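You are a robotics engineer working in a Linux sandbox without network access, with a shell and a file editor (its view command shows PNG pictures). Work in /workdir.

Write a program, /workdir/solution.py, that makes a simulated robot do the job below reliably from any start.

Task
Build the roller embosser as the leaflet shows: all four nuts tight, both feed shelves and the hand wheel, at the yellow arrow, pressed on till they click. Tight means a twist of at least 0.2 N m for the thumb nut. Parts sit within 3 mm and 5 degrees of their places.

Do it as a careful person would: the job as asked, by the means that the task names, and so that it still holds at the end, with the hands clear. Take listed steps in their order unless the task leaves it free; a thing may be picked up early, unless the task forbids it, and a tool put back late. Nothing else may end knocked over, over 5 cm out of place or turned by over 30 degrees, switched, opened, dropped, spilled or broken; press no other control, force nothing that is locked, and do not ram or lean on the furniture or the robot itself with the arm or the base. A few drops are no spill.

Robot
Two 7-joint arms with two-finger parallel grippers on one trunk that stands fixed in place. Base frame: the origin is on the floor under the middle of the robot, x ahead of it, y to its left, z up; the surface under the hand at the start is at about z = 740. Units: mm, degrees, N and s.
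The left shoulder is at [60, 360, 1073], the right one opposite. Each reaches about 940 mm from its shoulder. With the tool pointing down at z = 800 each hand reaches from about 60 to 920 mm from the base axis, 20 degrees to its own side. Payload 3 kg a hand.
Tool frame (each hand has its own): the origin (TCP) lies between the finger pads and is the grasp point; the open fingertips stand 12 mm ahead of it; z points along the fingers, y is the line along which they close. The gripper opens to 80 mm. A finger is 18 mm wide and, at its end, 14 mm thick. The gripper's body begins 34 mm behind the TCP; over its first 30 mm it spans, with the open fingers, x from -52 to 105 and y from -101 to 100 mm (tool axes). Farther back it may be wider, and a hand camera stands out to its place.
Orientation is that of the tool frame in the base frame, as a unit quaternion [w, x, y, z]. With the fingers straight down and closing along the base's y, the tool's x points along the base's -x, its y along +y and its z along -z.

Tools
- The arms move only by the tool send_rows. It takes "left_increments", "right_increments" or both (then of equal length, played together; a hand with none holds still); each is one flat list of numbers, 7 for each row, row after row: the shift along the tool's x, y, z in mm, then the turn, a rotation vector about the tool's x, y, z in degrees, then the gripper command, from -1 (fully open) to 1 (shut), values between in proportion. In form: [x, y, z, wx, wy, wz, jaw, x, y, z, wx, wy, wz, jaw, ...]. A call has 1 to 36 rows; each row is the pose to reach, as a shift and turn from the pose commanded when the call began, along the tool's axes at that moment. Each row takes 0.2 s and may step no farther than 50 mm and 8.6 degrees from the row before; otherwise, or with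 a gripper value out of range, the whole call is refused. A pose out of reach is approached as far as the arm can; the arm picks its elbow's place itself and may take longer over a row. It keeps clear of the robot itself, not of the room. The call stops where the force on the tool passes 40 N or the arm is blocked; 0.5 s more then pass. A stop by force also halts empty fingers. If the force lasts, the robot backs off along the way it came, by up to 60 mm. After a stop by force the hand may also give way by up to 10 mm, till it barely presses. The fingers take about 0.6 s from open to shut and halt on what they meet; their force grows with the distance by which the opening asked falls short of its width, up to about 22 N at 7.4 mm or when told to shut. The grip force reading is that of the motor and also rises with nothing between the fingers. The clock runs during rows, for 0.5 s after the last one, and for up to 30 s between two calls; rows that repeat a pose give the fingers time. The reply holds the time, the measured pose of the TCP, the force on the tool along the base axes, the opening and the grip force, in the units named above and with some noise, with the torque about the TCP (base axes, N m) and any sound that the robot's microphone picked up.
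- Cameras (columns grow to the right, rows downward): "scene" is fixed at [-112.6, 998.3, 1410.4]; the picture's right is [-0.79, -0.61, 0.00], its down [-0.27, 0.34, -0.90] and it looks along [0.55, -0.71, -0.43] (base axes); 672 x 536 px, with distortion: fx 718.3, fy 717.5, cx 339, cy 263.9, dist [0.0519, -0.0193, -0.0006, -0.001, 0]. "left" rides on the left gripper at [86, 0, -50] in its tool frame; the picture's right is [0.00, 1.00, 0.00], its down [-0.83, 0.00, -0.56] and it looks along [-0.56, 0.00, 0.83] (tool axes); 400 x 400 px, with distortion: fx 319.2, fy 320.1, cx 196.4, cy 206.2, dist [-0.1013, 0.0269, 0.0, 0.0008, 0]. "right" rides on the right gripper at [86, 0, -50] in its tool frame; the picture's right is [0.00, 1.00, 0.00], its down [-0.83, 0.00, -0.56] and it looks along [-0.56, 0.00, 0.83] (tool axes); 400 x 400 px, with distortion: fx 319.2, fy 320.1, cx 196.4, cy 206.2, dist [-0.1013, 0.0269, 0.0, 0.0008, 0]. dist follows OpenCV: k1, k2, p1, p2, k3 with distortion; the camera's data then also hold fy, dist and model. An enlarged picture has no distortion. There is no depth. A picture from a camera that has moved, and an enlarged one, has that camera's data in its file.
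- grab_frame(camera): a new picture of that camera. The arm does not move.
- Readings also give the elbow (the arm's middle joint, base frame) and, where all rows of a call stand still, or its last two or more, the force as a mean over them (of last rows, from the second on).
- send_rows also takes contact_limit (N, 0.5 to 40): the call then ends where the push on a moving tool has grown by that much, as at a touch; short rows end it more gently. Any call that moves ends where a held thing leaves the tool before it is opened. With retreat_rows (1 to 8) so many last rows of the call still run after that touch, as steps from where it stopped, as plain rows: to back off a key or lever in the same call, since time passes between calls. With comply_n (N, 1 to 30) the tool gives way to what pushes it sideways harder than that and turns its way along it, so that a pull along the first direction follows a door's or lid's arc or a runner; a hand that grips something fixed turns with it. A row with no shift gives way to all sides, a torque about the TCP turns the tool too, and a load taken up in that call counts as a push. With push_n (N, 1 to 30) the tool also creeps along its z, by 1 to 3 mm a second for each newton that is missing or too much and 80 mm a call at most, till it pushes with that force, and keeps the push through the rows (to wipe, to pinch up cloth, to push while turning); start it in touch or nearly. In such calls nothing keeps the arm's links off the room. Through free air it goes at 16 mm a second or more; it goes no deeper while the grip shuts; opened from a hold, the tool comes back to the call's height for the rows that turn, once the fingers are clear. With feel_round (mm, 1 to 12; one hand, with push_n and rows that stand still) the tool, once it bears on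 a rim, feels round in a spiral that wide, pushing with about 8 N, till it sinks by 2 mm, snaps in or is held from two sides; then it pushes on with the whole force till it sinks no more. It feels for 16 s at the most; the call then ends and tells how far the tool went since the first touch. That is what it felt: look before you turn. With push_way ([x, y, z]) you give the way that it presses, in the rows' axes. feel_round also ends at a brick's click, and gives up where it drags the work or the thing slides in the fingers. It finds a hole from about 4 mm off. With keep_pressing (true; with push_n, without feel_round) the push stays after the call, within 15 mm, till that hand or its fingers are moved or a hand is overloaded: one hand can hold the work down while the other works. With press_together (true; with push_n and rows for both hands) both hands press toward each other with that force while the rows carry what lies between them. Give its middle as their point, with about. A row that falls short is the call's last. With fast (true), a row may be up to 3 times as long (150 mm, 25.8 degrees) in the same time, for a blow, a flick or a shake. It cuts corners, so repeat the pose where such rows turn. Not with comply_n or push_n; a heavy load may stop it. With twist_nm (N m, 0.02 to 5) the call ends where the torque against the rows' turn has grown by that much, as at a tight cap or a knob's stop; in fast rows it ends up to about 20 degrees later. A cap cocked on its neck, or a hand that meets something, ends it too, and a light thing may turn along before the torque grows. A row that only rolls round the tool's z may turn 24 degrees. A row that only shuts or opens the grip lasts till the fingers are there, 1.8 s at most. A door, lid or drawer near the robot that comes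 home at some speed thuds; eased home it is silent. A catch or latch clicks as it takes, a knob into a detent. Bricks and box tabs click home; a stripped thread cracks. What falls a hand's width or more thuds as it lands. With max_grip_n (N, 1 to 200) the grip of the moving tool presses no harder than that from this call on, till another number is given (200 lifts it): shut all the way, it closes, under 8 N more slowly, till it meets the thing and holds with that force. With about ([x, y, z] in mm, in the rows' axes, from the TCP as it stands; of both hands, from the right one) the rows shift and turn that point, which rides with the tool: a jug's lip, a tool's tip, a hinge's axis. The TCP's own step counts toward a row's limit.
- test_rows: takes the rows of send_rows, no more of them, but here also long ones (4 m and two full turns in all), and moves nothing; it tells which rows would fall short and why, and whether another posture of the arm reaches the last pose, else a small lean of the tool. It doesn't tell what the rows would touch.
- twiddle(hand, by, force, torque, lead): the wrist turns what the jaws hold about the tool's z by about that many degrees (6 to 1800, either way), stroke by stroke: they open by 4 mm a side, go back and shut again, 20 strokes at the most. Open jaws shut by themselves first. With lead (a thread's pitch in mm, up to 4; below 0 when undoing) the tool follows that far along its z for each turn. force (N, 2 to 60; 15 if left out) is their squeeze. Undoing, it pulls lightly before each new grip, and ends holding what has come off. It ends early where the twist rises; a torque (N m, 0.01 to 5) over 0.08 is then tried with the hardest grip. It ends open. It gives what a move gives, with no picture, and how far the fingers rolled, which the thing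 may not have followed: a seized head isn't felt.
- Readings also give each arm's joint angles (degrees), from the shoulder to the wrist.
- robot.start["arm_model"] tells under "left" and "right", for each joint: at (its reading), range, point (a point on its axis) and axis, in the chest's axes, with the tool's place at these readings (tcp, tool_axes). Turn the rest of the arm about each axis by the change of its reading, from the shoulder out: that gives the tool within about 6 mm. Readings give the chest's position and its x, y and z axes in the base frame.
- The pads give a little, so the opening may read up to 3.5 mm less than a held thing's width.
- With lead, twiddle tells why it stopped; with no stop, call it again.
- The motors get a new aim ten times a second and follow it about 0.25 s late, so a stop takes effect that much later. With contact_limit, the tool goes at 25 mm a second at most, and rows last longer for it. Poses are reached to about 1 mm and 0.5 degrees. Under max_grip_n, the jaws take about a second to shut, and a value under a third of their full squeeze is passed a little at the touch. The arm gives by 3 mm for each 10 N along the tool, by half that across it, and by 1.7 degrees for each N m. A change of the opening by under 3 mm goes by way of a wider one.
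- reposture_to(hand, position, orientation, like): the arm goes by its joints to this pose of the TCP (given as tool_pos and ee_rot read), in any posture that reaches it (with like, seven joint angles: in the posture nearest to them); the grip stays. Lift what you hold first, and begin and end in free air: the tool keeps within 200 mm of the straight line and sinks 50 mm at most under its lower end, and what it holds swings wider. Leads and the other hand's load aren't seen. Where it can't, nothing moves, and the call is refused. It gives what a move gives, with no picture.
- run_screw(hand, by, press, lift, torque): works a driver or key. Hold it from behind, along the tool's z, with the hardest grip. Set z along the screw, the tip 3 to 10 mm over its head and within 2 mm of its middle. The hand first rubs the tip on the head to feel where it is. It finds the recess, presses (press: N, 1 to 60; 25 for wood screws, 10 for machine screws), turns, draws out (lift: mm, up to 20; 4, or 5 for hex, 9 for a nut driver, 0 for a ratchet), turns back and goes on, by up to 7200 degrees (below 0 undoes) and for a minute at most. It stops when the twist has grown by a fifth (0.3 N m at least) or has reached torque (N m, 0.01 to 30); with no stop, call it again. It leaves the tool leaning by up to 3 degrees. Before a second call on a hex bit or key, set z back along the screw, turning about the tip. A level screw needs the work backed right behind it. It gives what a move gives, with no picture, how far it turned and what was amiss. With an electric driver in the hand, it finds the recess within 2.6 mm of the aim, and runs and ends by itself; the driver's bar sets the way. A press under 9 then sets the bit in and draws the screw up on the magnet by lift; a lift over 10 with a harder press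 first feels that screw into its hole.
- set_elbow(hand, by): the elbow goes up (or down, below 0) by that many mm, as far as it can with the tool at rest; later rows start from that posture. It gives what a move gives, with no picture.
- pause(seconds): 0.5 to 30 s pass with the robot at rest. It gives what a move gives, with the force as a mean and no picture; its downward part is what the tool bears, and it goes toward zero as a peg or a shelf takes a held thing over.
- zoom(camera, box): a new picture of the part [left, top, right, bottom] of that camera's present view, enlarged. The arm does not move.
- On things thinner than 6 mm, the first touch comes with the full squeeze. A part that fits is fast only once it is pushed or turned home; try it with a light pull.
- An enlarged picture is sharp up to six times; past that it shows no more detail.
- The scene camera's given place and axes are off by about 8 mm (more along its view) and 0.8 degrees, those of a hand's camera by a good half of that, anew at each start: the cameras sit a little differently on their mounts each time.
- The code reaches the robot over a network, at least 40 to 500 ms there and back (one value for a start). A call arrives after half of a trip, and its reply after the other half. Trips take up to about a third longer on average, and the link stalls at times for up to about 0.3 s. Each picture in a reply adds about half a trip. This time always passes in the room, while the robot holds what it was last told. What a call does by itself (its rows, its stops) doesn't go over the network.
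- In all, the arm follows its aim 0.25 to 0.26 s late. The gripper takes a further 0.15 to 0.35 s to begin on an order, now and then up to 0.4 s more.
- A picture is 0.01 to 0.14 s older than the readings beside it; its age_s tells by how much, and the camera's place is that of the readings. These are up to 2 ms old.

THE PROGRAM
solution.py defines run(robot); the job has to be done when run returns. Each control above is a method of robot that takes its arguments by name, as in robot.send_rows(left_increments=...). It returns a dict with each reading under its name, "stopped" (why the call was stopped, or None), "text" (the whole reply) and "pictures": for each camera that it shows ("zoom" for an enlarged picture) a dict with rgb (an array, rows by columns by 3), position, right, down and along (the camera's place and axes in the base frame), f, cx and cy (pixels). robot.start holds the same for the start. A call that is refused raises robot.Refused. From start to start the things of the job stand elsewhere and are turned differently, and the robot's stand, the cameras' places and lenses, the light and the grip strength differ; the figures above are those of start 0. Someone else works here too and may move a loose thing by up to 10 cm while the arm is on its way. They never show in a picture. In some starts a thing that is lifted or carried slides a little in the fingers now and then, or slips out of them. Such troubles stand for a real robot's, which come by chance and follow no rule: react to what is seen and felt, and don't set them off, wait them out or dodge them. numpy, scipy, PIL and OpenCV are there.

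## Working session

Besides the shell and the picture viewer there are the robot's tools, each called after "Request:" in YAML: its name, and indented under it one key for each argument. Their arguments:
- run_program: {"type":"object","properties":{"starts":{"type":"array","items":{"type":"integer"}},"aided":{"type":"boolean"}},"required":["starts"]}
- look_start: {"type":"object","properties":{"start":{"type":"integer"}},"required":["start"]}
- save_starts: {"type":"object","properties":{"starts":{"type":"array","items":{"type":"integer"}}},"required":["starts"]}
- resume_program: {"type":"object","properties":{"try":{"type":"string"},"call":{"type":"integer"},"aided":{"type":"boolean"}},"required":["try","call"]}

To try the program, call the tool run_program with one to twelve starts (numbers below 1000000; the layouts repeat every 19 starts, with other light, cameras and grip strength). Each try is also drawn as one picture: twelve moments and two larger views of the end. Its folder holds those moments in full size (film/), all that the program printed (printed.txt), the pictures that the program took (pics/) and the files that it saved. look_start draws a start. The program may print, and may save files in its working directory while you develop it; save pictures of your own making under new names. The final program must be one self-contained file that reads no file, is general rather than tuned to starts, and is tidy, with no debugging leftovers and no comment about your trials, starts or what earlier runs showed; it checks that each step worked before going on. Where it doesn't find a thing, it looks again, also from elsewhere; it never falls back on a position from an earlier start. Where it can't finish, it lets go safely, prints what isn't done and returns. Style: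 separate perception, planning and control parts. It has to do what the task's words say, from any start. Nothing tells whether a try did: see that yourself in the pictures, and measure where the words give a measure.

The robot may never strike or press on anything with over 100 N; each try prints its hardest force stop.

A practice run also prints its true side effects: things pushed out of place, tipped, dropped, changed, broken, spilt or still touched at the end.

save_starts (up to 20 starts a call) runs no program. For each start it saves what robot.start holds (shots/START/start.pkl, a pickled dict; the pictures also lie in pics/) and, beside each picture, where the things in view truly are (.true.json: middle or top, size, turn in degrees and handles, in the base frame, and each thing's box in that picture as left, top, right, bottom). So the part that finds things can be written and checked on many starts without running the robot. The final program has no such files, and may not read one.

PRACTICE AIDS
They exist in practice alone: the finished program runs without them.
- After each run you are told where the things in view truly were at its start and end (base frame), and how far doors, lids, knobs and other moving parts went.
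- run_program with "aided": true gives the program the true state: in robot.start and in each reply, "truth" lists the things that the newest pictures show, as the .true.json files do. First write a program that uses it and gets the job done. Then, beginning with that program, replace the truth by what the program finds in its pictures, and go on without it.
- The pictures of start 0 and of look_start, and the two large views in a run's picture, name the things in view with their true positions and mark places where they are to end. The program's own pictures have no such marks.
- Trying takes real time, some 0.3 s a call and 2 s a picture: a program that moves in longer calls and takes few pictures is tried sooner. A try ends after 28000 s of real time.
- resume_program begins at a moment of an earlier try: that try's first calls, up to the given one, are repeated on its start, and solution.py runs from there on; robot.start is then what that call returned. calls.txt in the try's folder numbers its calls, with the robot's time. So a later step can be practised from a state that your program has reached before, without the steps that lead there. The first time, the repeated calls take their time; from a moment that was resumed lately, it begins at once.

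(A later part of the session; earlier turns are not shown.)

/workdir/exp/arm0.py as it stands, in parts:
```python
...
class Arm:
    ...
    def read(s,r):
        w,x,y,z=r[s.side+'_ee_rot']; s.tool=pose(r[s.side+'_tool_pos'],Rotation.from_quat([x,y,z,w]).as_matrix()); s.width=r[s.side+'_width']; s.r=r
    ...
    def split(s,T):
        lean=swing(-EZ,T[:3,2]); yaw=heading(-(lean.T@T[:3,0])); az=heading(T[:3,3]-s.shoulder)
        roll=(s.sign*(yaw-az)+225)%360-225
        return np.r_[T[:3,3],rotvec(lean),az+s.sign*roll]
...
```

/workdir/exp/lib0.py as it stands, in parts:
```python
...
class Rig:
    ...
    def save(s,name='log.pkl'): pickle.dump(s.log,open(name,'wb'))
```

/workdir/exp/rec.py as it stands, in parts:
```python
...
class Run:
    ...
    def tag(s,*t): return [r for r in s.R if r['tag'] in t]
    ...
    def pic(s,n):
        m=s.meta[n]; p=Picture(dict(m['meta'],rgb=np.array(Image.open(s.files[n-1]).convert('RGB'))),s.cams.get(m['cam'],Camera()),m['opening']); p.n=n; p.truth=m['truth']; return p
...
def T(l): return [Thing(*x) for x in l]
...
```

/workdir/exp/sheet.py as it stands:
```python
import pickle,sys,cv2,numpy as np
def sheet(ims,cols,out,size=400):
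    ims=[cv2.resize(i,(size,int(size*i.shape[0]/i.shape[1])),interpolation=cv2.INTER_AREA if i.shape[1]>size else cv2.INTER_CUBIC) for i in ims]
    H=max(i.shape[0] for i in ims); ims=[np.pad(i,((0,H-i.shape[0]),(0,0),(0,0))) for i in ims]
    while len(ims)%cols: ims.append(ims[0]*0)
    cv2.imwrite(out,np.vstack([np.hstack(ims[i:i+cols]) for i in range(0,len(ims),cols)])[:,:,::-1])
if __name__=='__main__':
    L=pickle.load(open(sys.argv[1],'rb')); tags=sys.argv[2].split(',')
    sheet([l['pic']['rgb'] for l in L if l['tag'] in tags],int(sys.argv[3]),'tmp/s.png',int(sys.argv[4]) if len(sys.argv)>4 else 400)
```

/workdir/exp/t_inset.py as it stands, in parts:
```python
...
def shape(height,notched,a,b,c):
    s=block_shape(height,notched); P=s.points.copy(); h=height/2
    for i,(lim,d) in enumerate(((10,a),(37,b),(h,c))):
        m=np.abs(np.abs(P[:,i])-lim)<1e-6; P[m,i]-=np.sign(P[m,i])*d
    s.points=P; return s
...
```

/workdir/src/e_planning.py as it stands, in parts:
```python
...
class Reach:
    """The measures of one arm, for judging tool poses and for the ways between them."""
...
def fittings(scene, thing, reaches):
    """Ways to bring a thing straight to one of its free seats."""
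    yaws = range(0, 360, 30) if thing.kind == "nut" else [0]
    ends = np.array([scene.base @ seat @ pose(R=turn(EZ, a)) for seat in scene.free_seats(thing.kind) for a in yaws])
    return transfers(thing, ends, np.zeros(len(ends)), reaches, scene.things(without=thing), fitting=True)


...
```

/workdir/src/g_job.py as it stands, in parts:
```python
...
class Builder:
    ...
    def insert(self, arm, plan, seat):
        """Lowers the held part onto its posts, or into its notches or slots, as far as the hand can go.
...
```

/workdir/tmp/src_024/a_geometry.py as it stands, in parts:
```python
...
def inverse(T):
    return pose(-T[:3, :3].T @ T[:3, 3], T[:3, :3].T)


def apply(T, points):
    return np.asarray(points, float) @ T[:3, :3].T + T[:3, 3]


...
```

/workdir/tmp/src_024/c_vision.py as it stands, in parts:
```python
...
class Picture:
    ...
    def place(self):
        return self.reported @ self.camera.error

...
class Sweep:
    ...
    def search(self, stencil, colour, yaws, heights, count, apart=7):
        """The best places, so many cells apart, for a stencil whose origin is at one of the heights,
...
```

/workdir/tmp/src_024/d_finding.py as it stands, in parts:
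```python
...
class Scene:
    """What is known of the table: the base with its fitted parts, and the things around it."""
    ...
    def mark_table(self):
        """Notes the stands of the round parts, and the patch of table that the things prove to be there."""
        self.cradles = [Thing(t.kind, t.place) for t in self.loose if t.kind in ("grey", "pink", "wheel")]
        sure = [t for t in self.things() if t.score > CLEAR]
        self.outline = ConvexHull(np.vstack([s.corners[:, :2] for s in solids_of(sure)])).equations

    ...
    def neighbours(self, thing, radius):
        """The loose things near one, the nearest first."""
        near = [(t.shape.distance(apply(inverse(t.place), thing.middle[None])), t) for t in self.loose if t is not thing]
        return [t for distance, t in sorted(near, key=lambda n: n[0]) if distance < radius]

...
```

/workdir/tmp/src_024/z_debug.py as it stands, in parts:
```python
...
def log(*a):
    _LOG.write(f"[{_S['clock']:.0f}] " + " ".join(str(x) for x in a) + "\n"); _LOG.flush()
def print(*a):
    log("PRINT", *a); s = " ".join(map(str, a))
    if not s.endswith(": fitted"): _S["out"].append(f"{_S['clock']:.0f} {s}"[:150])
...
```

View /workdir/runs/025_start39/film.png

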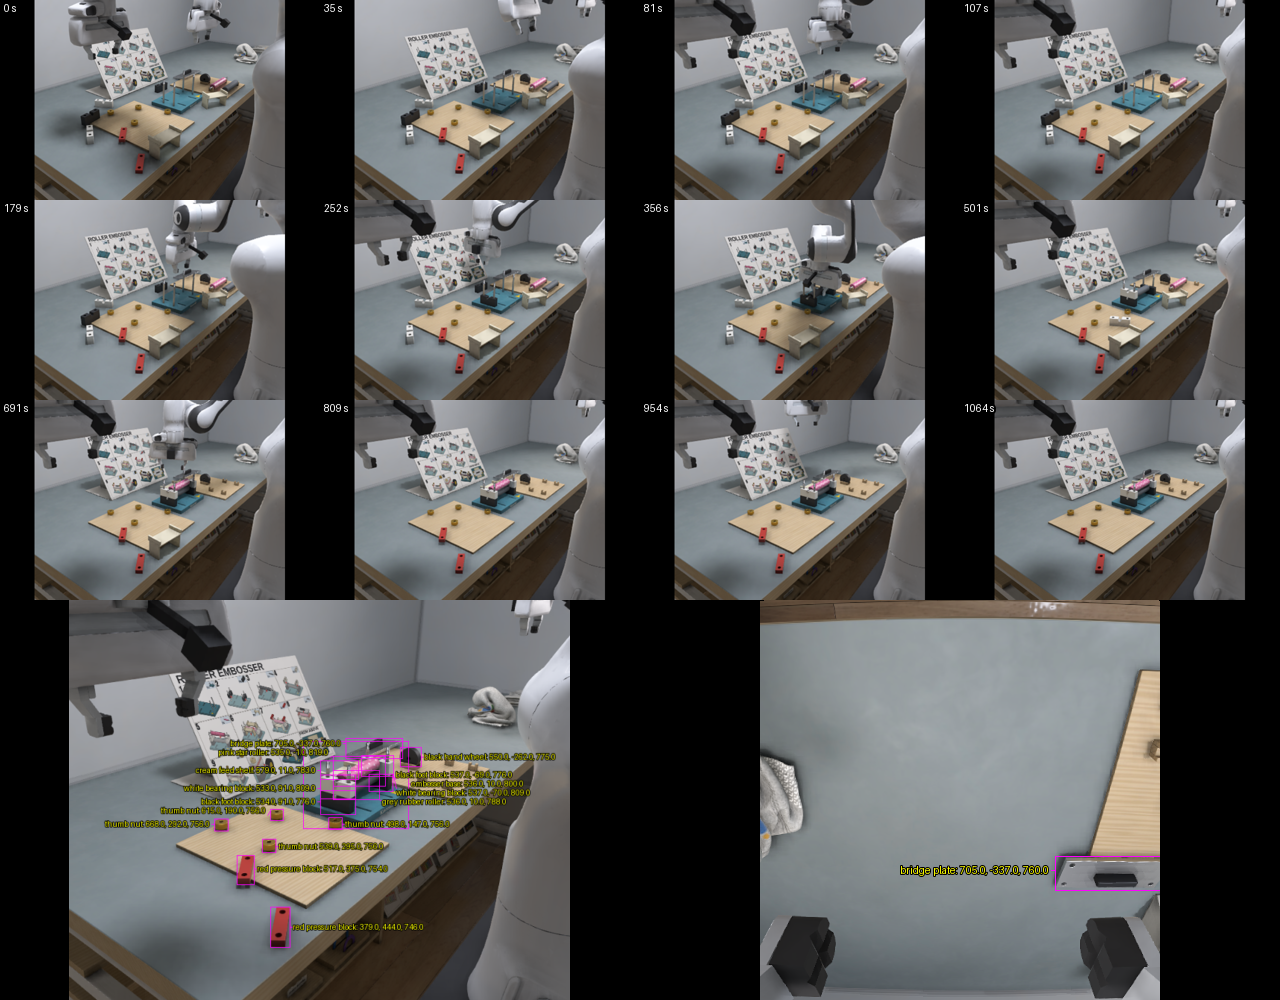

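```bash
cd /workdir && cat > tmp/slips.py <<'E'
import re,glob,numpy as np
for f in sorted(glob.glob('runs/0[12]*/log.txt')):
    L=open(f).read().split('\n'); conf=None
    for i,l in enumerate(L):
        if '] CONF' in l: conf=re.search(r'TRUE\[([^\]]*)\]',l); conf=conf and np.array(eval(conf[1]))
        if '] PLAN' in l and 'None' not in l: kind=l.split()[3]
        if 'left the tool' in l:
            p=np.array(eval(re.search(r'\[[-\d., ]+\](?= F)',l)[0])); fnd=next((x for x in L[i:i+60] if 'FIND' in x),'')
            m=re.search(r'\] \w+ [\d.]+ (\[[-\d, ]+\]) t(\d+)',fnd); q=m and np.array(eval(m[1]))
            print(f.split('/')[1],kind,conf if conf is None else conf.astype(int),p.astype(int),re.search(r'row \d+',l)[0],m and (q,int(np.linalg.norm(q[:2]-conf[:2])),m[2]))
E
python tmp/slips.py | sed 's/array//'
```

```text
018_start0 bridge [ 710 -334  762] [ 637 -180  904] row 9 (([ 708, -334,  751]), 2, '0')
018_start13 black [804 165 764] [629 -65 911] row 11 (([687,  25, 769]), 182, '88')
018_start13 bridge [ 775 -428  762] [ 558 -156  903] row 13 (([ 673, -290,  749]), 171, '3')
018_start4 black [637 -20 758] [598 -60 908] row 9 (([632,  -9, 758]), 12, '1')
018_start4 bridge [ 591 -378  762] [ 525 -205  900] row 9 (([ 582, -369,  751]), 12, '0')
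018_start9 black [444  61 776] [437 119 904] row 8 (([444,  62, 776]), 1, '0')
018_start9 white [255 401 755] [484 283 798] row 14 (([490, 291, 763]), 259, '1')
019_start16 red [568 257 754] [568 219 893] row 7 (([570, 272, 753]), 15, '1')
019_start16 red [686 333 754] [651 177 895] row 11 (([658, 236, 753]), 100, '2')
019_start2 black [363 117 763] [381  85 910] row 8 (([381, 128, 756]), 21, '78')
020_start19 red [816 287 746] [798 265 896] row 9 (([818, 287, 746]), 2, '3')
020_start19 nut [621  77 752] [560 237 814] row 7 (([557, 240, 752]), 175, '7')
020_start30 black [446 349 758] [448 305 908] row 10 (([440, 348, 750]), 6, '89')
022_start36 nut [593 144 756] [520  32 858] row 1 None
023_start27 nut [698 162 756] [678 148 891] row 8 (([670, 121, 748]), 49, '3')
023_start35 red [ 577 -131  839] [ 572 -133  895] row 1 None
023_start37 white [294 315 755] [294 314 887] row 7 (([319, 315, 754]), 25, '72')
023_start37 white [600 435 755] [601 379 901] row 10 (([568, 452, 754]), 36, '1')
023_start37 shelf [421 240 781] [452 204 846] row 3 (([420, 239, 779]), 1, '2')
023_start37 red [614 284 754] [589 236 892] row 10 (([614, 282, 752]), 2, '1')
024_start23 nut [442  75 756] [ 463 -179  860] row 1 None
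024_start30 black [588 354 758] [557 216 905] row 14 (([559, 314, 757]), 49, '0')
024_start30 white [589 114 763] [584 100 903] row 7 (([588, 114, 763]), 1, '3')
024_start30 white [588 114 763] [582 101 901] row 8 (([589, 114, 762]), 1, '0')
024_start30 nut [634  10 748] [633  10 890] row 7 (([633,  30, 747]), 20, '20')
024_start30 nut [378 141 756] [402  72 895] row 11 (([378, 144, 755]), 3, '13')
024_start30 nut [633  24 752] [435 196 902] row 1 (([529,   9, 745]), 105, '28')
024_start34 nut [592 125 756] [607  48 893] row 10 (([594, 125, 755]), 2, '7')
024_start35 red [686 333 754] [676 297 890] row 8 (([679, 329, 754]), 8, '3')
024_start37 nut [498 175 756] [494 161 895] row 8 (([504, 174, 754]), 6, '6')
025_start39 shelf [364 346 773] [343 300 940] row 8 None
025_start41 white [447 -40 763] [446 -40 884] row 7 (([446, -40, 763]), 1, '1')
025_start47 nut [554 194 756] [535 140 896] row 10 (([506, 168, 754]), 54, '176')
025_start47 nut [313 283 760] [312 288 798] row 1 (([328, 263, 755]), 25, '2')
025_start50 nut [665 135 756] [646 121 893] row 8 (([655, 136, 755]), 10, '5')
```

```bash
cd /workdir && cat > tmp/t48.py <<'E'
import sys; sys.path.insert(0,'exp')
from rec import *
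r=Run('025_start48'); n=r.tag('noplan')[-1]
sc=Scene(); sc.base=n['base']; sc.fitted=n['fitted']; sc.furniture=T(n['furniture']); sc.loose=T(n['loose']); sc.mark_table(); sc.cradles=T(n['cradles'])
th=[t for t in sc.loose if t.kind=='white'][0]; R=[Reach(1),Reach(-1)]
lf=[t for t in sc.furniture if t.kind=='leaflet'][0]; print(lf.place.round(1), apply(inverse(lf.place),th.middle), [s.corners.round() for s in lf.shape.solids])
print([ (t.kind,t.middle.round()) for t in sc.neighbours(th,140)])
p=r.pic(65); Image.fromarray(np.hstack([p.rgb,r.pic(52).rgb])).save('tmp/v.png')
sc2=copy.copy(sc); sc2.furniture=[t for t in sc.furniture if t is not lf]
p=next(fittings(sc2,th,R),None); print(p and (p.reach.sign,(p.start@p.grasp).round(1)))
E
python tmp/t48.py
```

```text
[[   1.    -0.     0.   745.8]
 [   0.     1.    -0.  -101.2]
 [  -0.     0.     1.   740.5]
 [   0.     0.     0.     1. ]] [ 37.39571806 231.59502664  14.59517952] [array([[  -2.,  208.,    0.],
       [ 191.,  208.,    0.],
       [ 191.,  208.,  267.],
       [ 152.,  208.,  267.],
       [  -2., -208.,    0.],
       [ 191., -208.,    0.],
       [ 191., -208.,  267.],
       [ 152., -208.,  267.]])]
[('nut', array([651., 140., 755.]))]
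(1, array([[-9.000e-01,  4.000e-01,  1.000e-01,  7.739e+02],
       [ 4.000e-01,  9.000e-01, -0.000e+00,  1.318e+02],
       [-1.000e-01, -0.000e+00, -1.000e+00,  7.621e+02],
       [ 0.000e+00,  0.000e+00,  0.000e+00,  1.000e+00]]))
```

View /workdir/tmp/v.png

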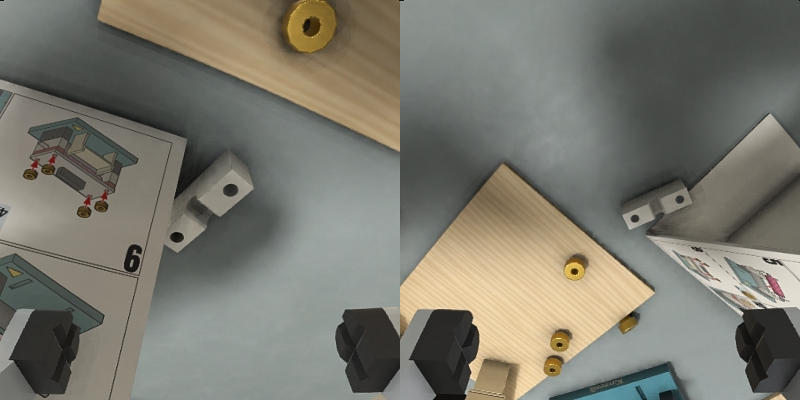

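```bash
cd /workdir && sed -n 95,183p src/b_parts.py; grep -h -o "leaflet[^;]*" runs/02[345]*/log.txt | grep "\[" | sort | uniq -c | head -0
```

```text
def board_shape():
    s = Shape(8.0)
    s.block((-155, 155), (-125, 125), (-4, 4))
    return s


def leaflet_shape(lengthwise=True):
    """A card that leans back by 30 degrees from its front edge, with the room under it."""
    s, w = Shape(8.0), 208
    for x, z in ((0, 4), (47.5, 86.3), (152, 267)) if lengthwise else ():
        s.line((x, w, z), (x, -w, z))
    for y in (w, -w):
        s.outline([(191, y, 2), (0, y, 3), (152, y, 267)], closed=False)
    corners = [(x, y, z) for y in (w, -w) for x, z in ((-2.3, 0), (191, 0), (191, 267), (152, 267))]
    s.solids.append(Solid(corners, [EX, -EX, EY, -EY, EZ, -EZ, turn(EY, 30) @ -EX]))
    return s


SHAPES = {
    "base": base_shape(),
    "black": block_shape(36, True),
    "white": block_shape(30, True),
    "red": block_shape(12, False),
    "grey": roller_shape(91.5),
    "pink": roller_shape(113.5),
    "shelf": shelf_shape(),
    "bridge": bridge_shape(),
    "nut": nut_shape(),
    "wheel": wheel_shape(),
    "board": board_shape(),
    "leaflet": leaflet_shape(),
}
LEAFLET_ENDS = leaflet_shape(lengthwise=False)
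KIT = {"black": 2, "grey": 1, "white": 2, "pink": 1, "shelf": 2, "red": 2, "bridge": 1, "nut": 4, "wheel": 1}

# The ways a thing can lie: the axis of its own that points up, and the turn
# about the vertical after which it looks the same. The usual way comes first.
BLOCK_RESTS = [(EZ, 180), (EX, 360), (-EZ, 180), (EY, 360)]
RESTS = {
    "base": [(EZ, 360)],
    "board": [(EZ, 180)],
    "leaflet": [(EZ, 360)],
    "black": BLOCK_RESTS,
    "white": BLOCK_RESTS,
    "red": [(EZ, 180), (EX, 180), (unit((1, 0, 1.5)), 360)],
    "grey": [(EZ, 180)],
    "pink": [(EZ, 360)],
    "shelf": [(EZ, 180), (EY, 360), (-EZ, 180), (EX, 360)],
    "bridge": [(EZ, 180), (EY, 360), (unit((0, 0.67, -1)), 360)],
    "nut": [(EZ, 1), (EX, 360), (unit((1, 0, 0.9)), 360), (-EZ, 1), (unit((1, 0, -0.9)), 360)],
    "wheel": [(EZ, 360), (EX, 1), (-EX, 1)],
}


# Where each part ends, in the base's frame.
SEATS = {
    "black": [(80, 0, 35.8), (-80, 0, 35.8)],
    "grey": [(0, 0, 48.3)],
    "white": [(80, 0, 68.8), (-80, 0, 68.8)],
    "pink": [(0, 0, 78.8)],
    "shelf": [(0, 43, 43), (0, -43, 43)],
    "red": [(80, 0, 89.8), (-80, 0, 89.8)],
    "bridge": [(0, 0, 99.8)],
    "nut": [(x, y, 111.8) for x, y in POSTS],
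    "wheel": [(107.6, 0, 78.8)],
}
FINGERTIP = 12 * EZ
MOUNT = pose((86, 0, -50), np.column_stack([EY, unit((-0.8268, 0, -0.5625)), unit((-0.5625, 0, 0.8268))]))


@functools.cache
def hand_shape(opening):
    """The gripper, its camera and the wrist, in the tool frame."""
    s, w = Shape(4.0), opening / 2
    for side in (1, -1):
        s.block((-9.5, 9.5), sorted((side * w, side * (w + 15))), (-9, 12))
        s.block((-10, 10), sorted((side * (w + 7), side * (w + 21))), (-18, -9))
        s.block((-11, 11), sorted((side * (w + 10), side * (w + 27))), (-35, -18))
    s.pitch = 8.0
    s.block((-21, 21), (-103, 103), (-75, -35))
    s.block((-32, 32), (-106, 106), (-130, -75))
    s.block((-52, -21), (-16, 16), (-86, -47))
    s.block((76, 105), (-15, 15), (-86, -50))
    s.block((105, 112), (-15, 15), (-80, -60))
    s.block((30, 76), (-6, 6), (-102, -72))
    s.pitch = 16.0
    s.block((-80, 80), (-80, 80), (-160, -112))
    s.block((-50, 50), (-50, 50), (-260, -160))
    return s
```

```bash
cd /workdir; ls; wc -l src/*.py; cat dev.sh mk.sh; ls -d */ | head -50
```

```text
__pycache__
dev.sh
exp
lg.sh
mk.sh
pics
raw.sh
runs
shots
solution.py
src
start0
tmp
   214 src/a_geometry.py
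   183 src/b_parts.py
   405 src/c_vision.py
   315 src/d_finding.py
   453 src/e_planning.py
   175 src/f_control.py
   639 src/g_job.py
    87 src/z_debug.py
  2471 total
#!/bin/sh
cd /workdir; ./mk.sh src/[a-g]_*.py src/z_debug.py "$@"; python -m pyflakes solution.py 2>/dev/null | head; cd tmp && python -c "
import sys; sys.path.insert(0,'..'); import solution"
#!/bin/sh
cat "$@" | grep -v '# module$' > /workdir/solution.py
__pycache__/
exp/
pics/
runs/
shots/
src/
start0/
tmp/
```

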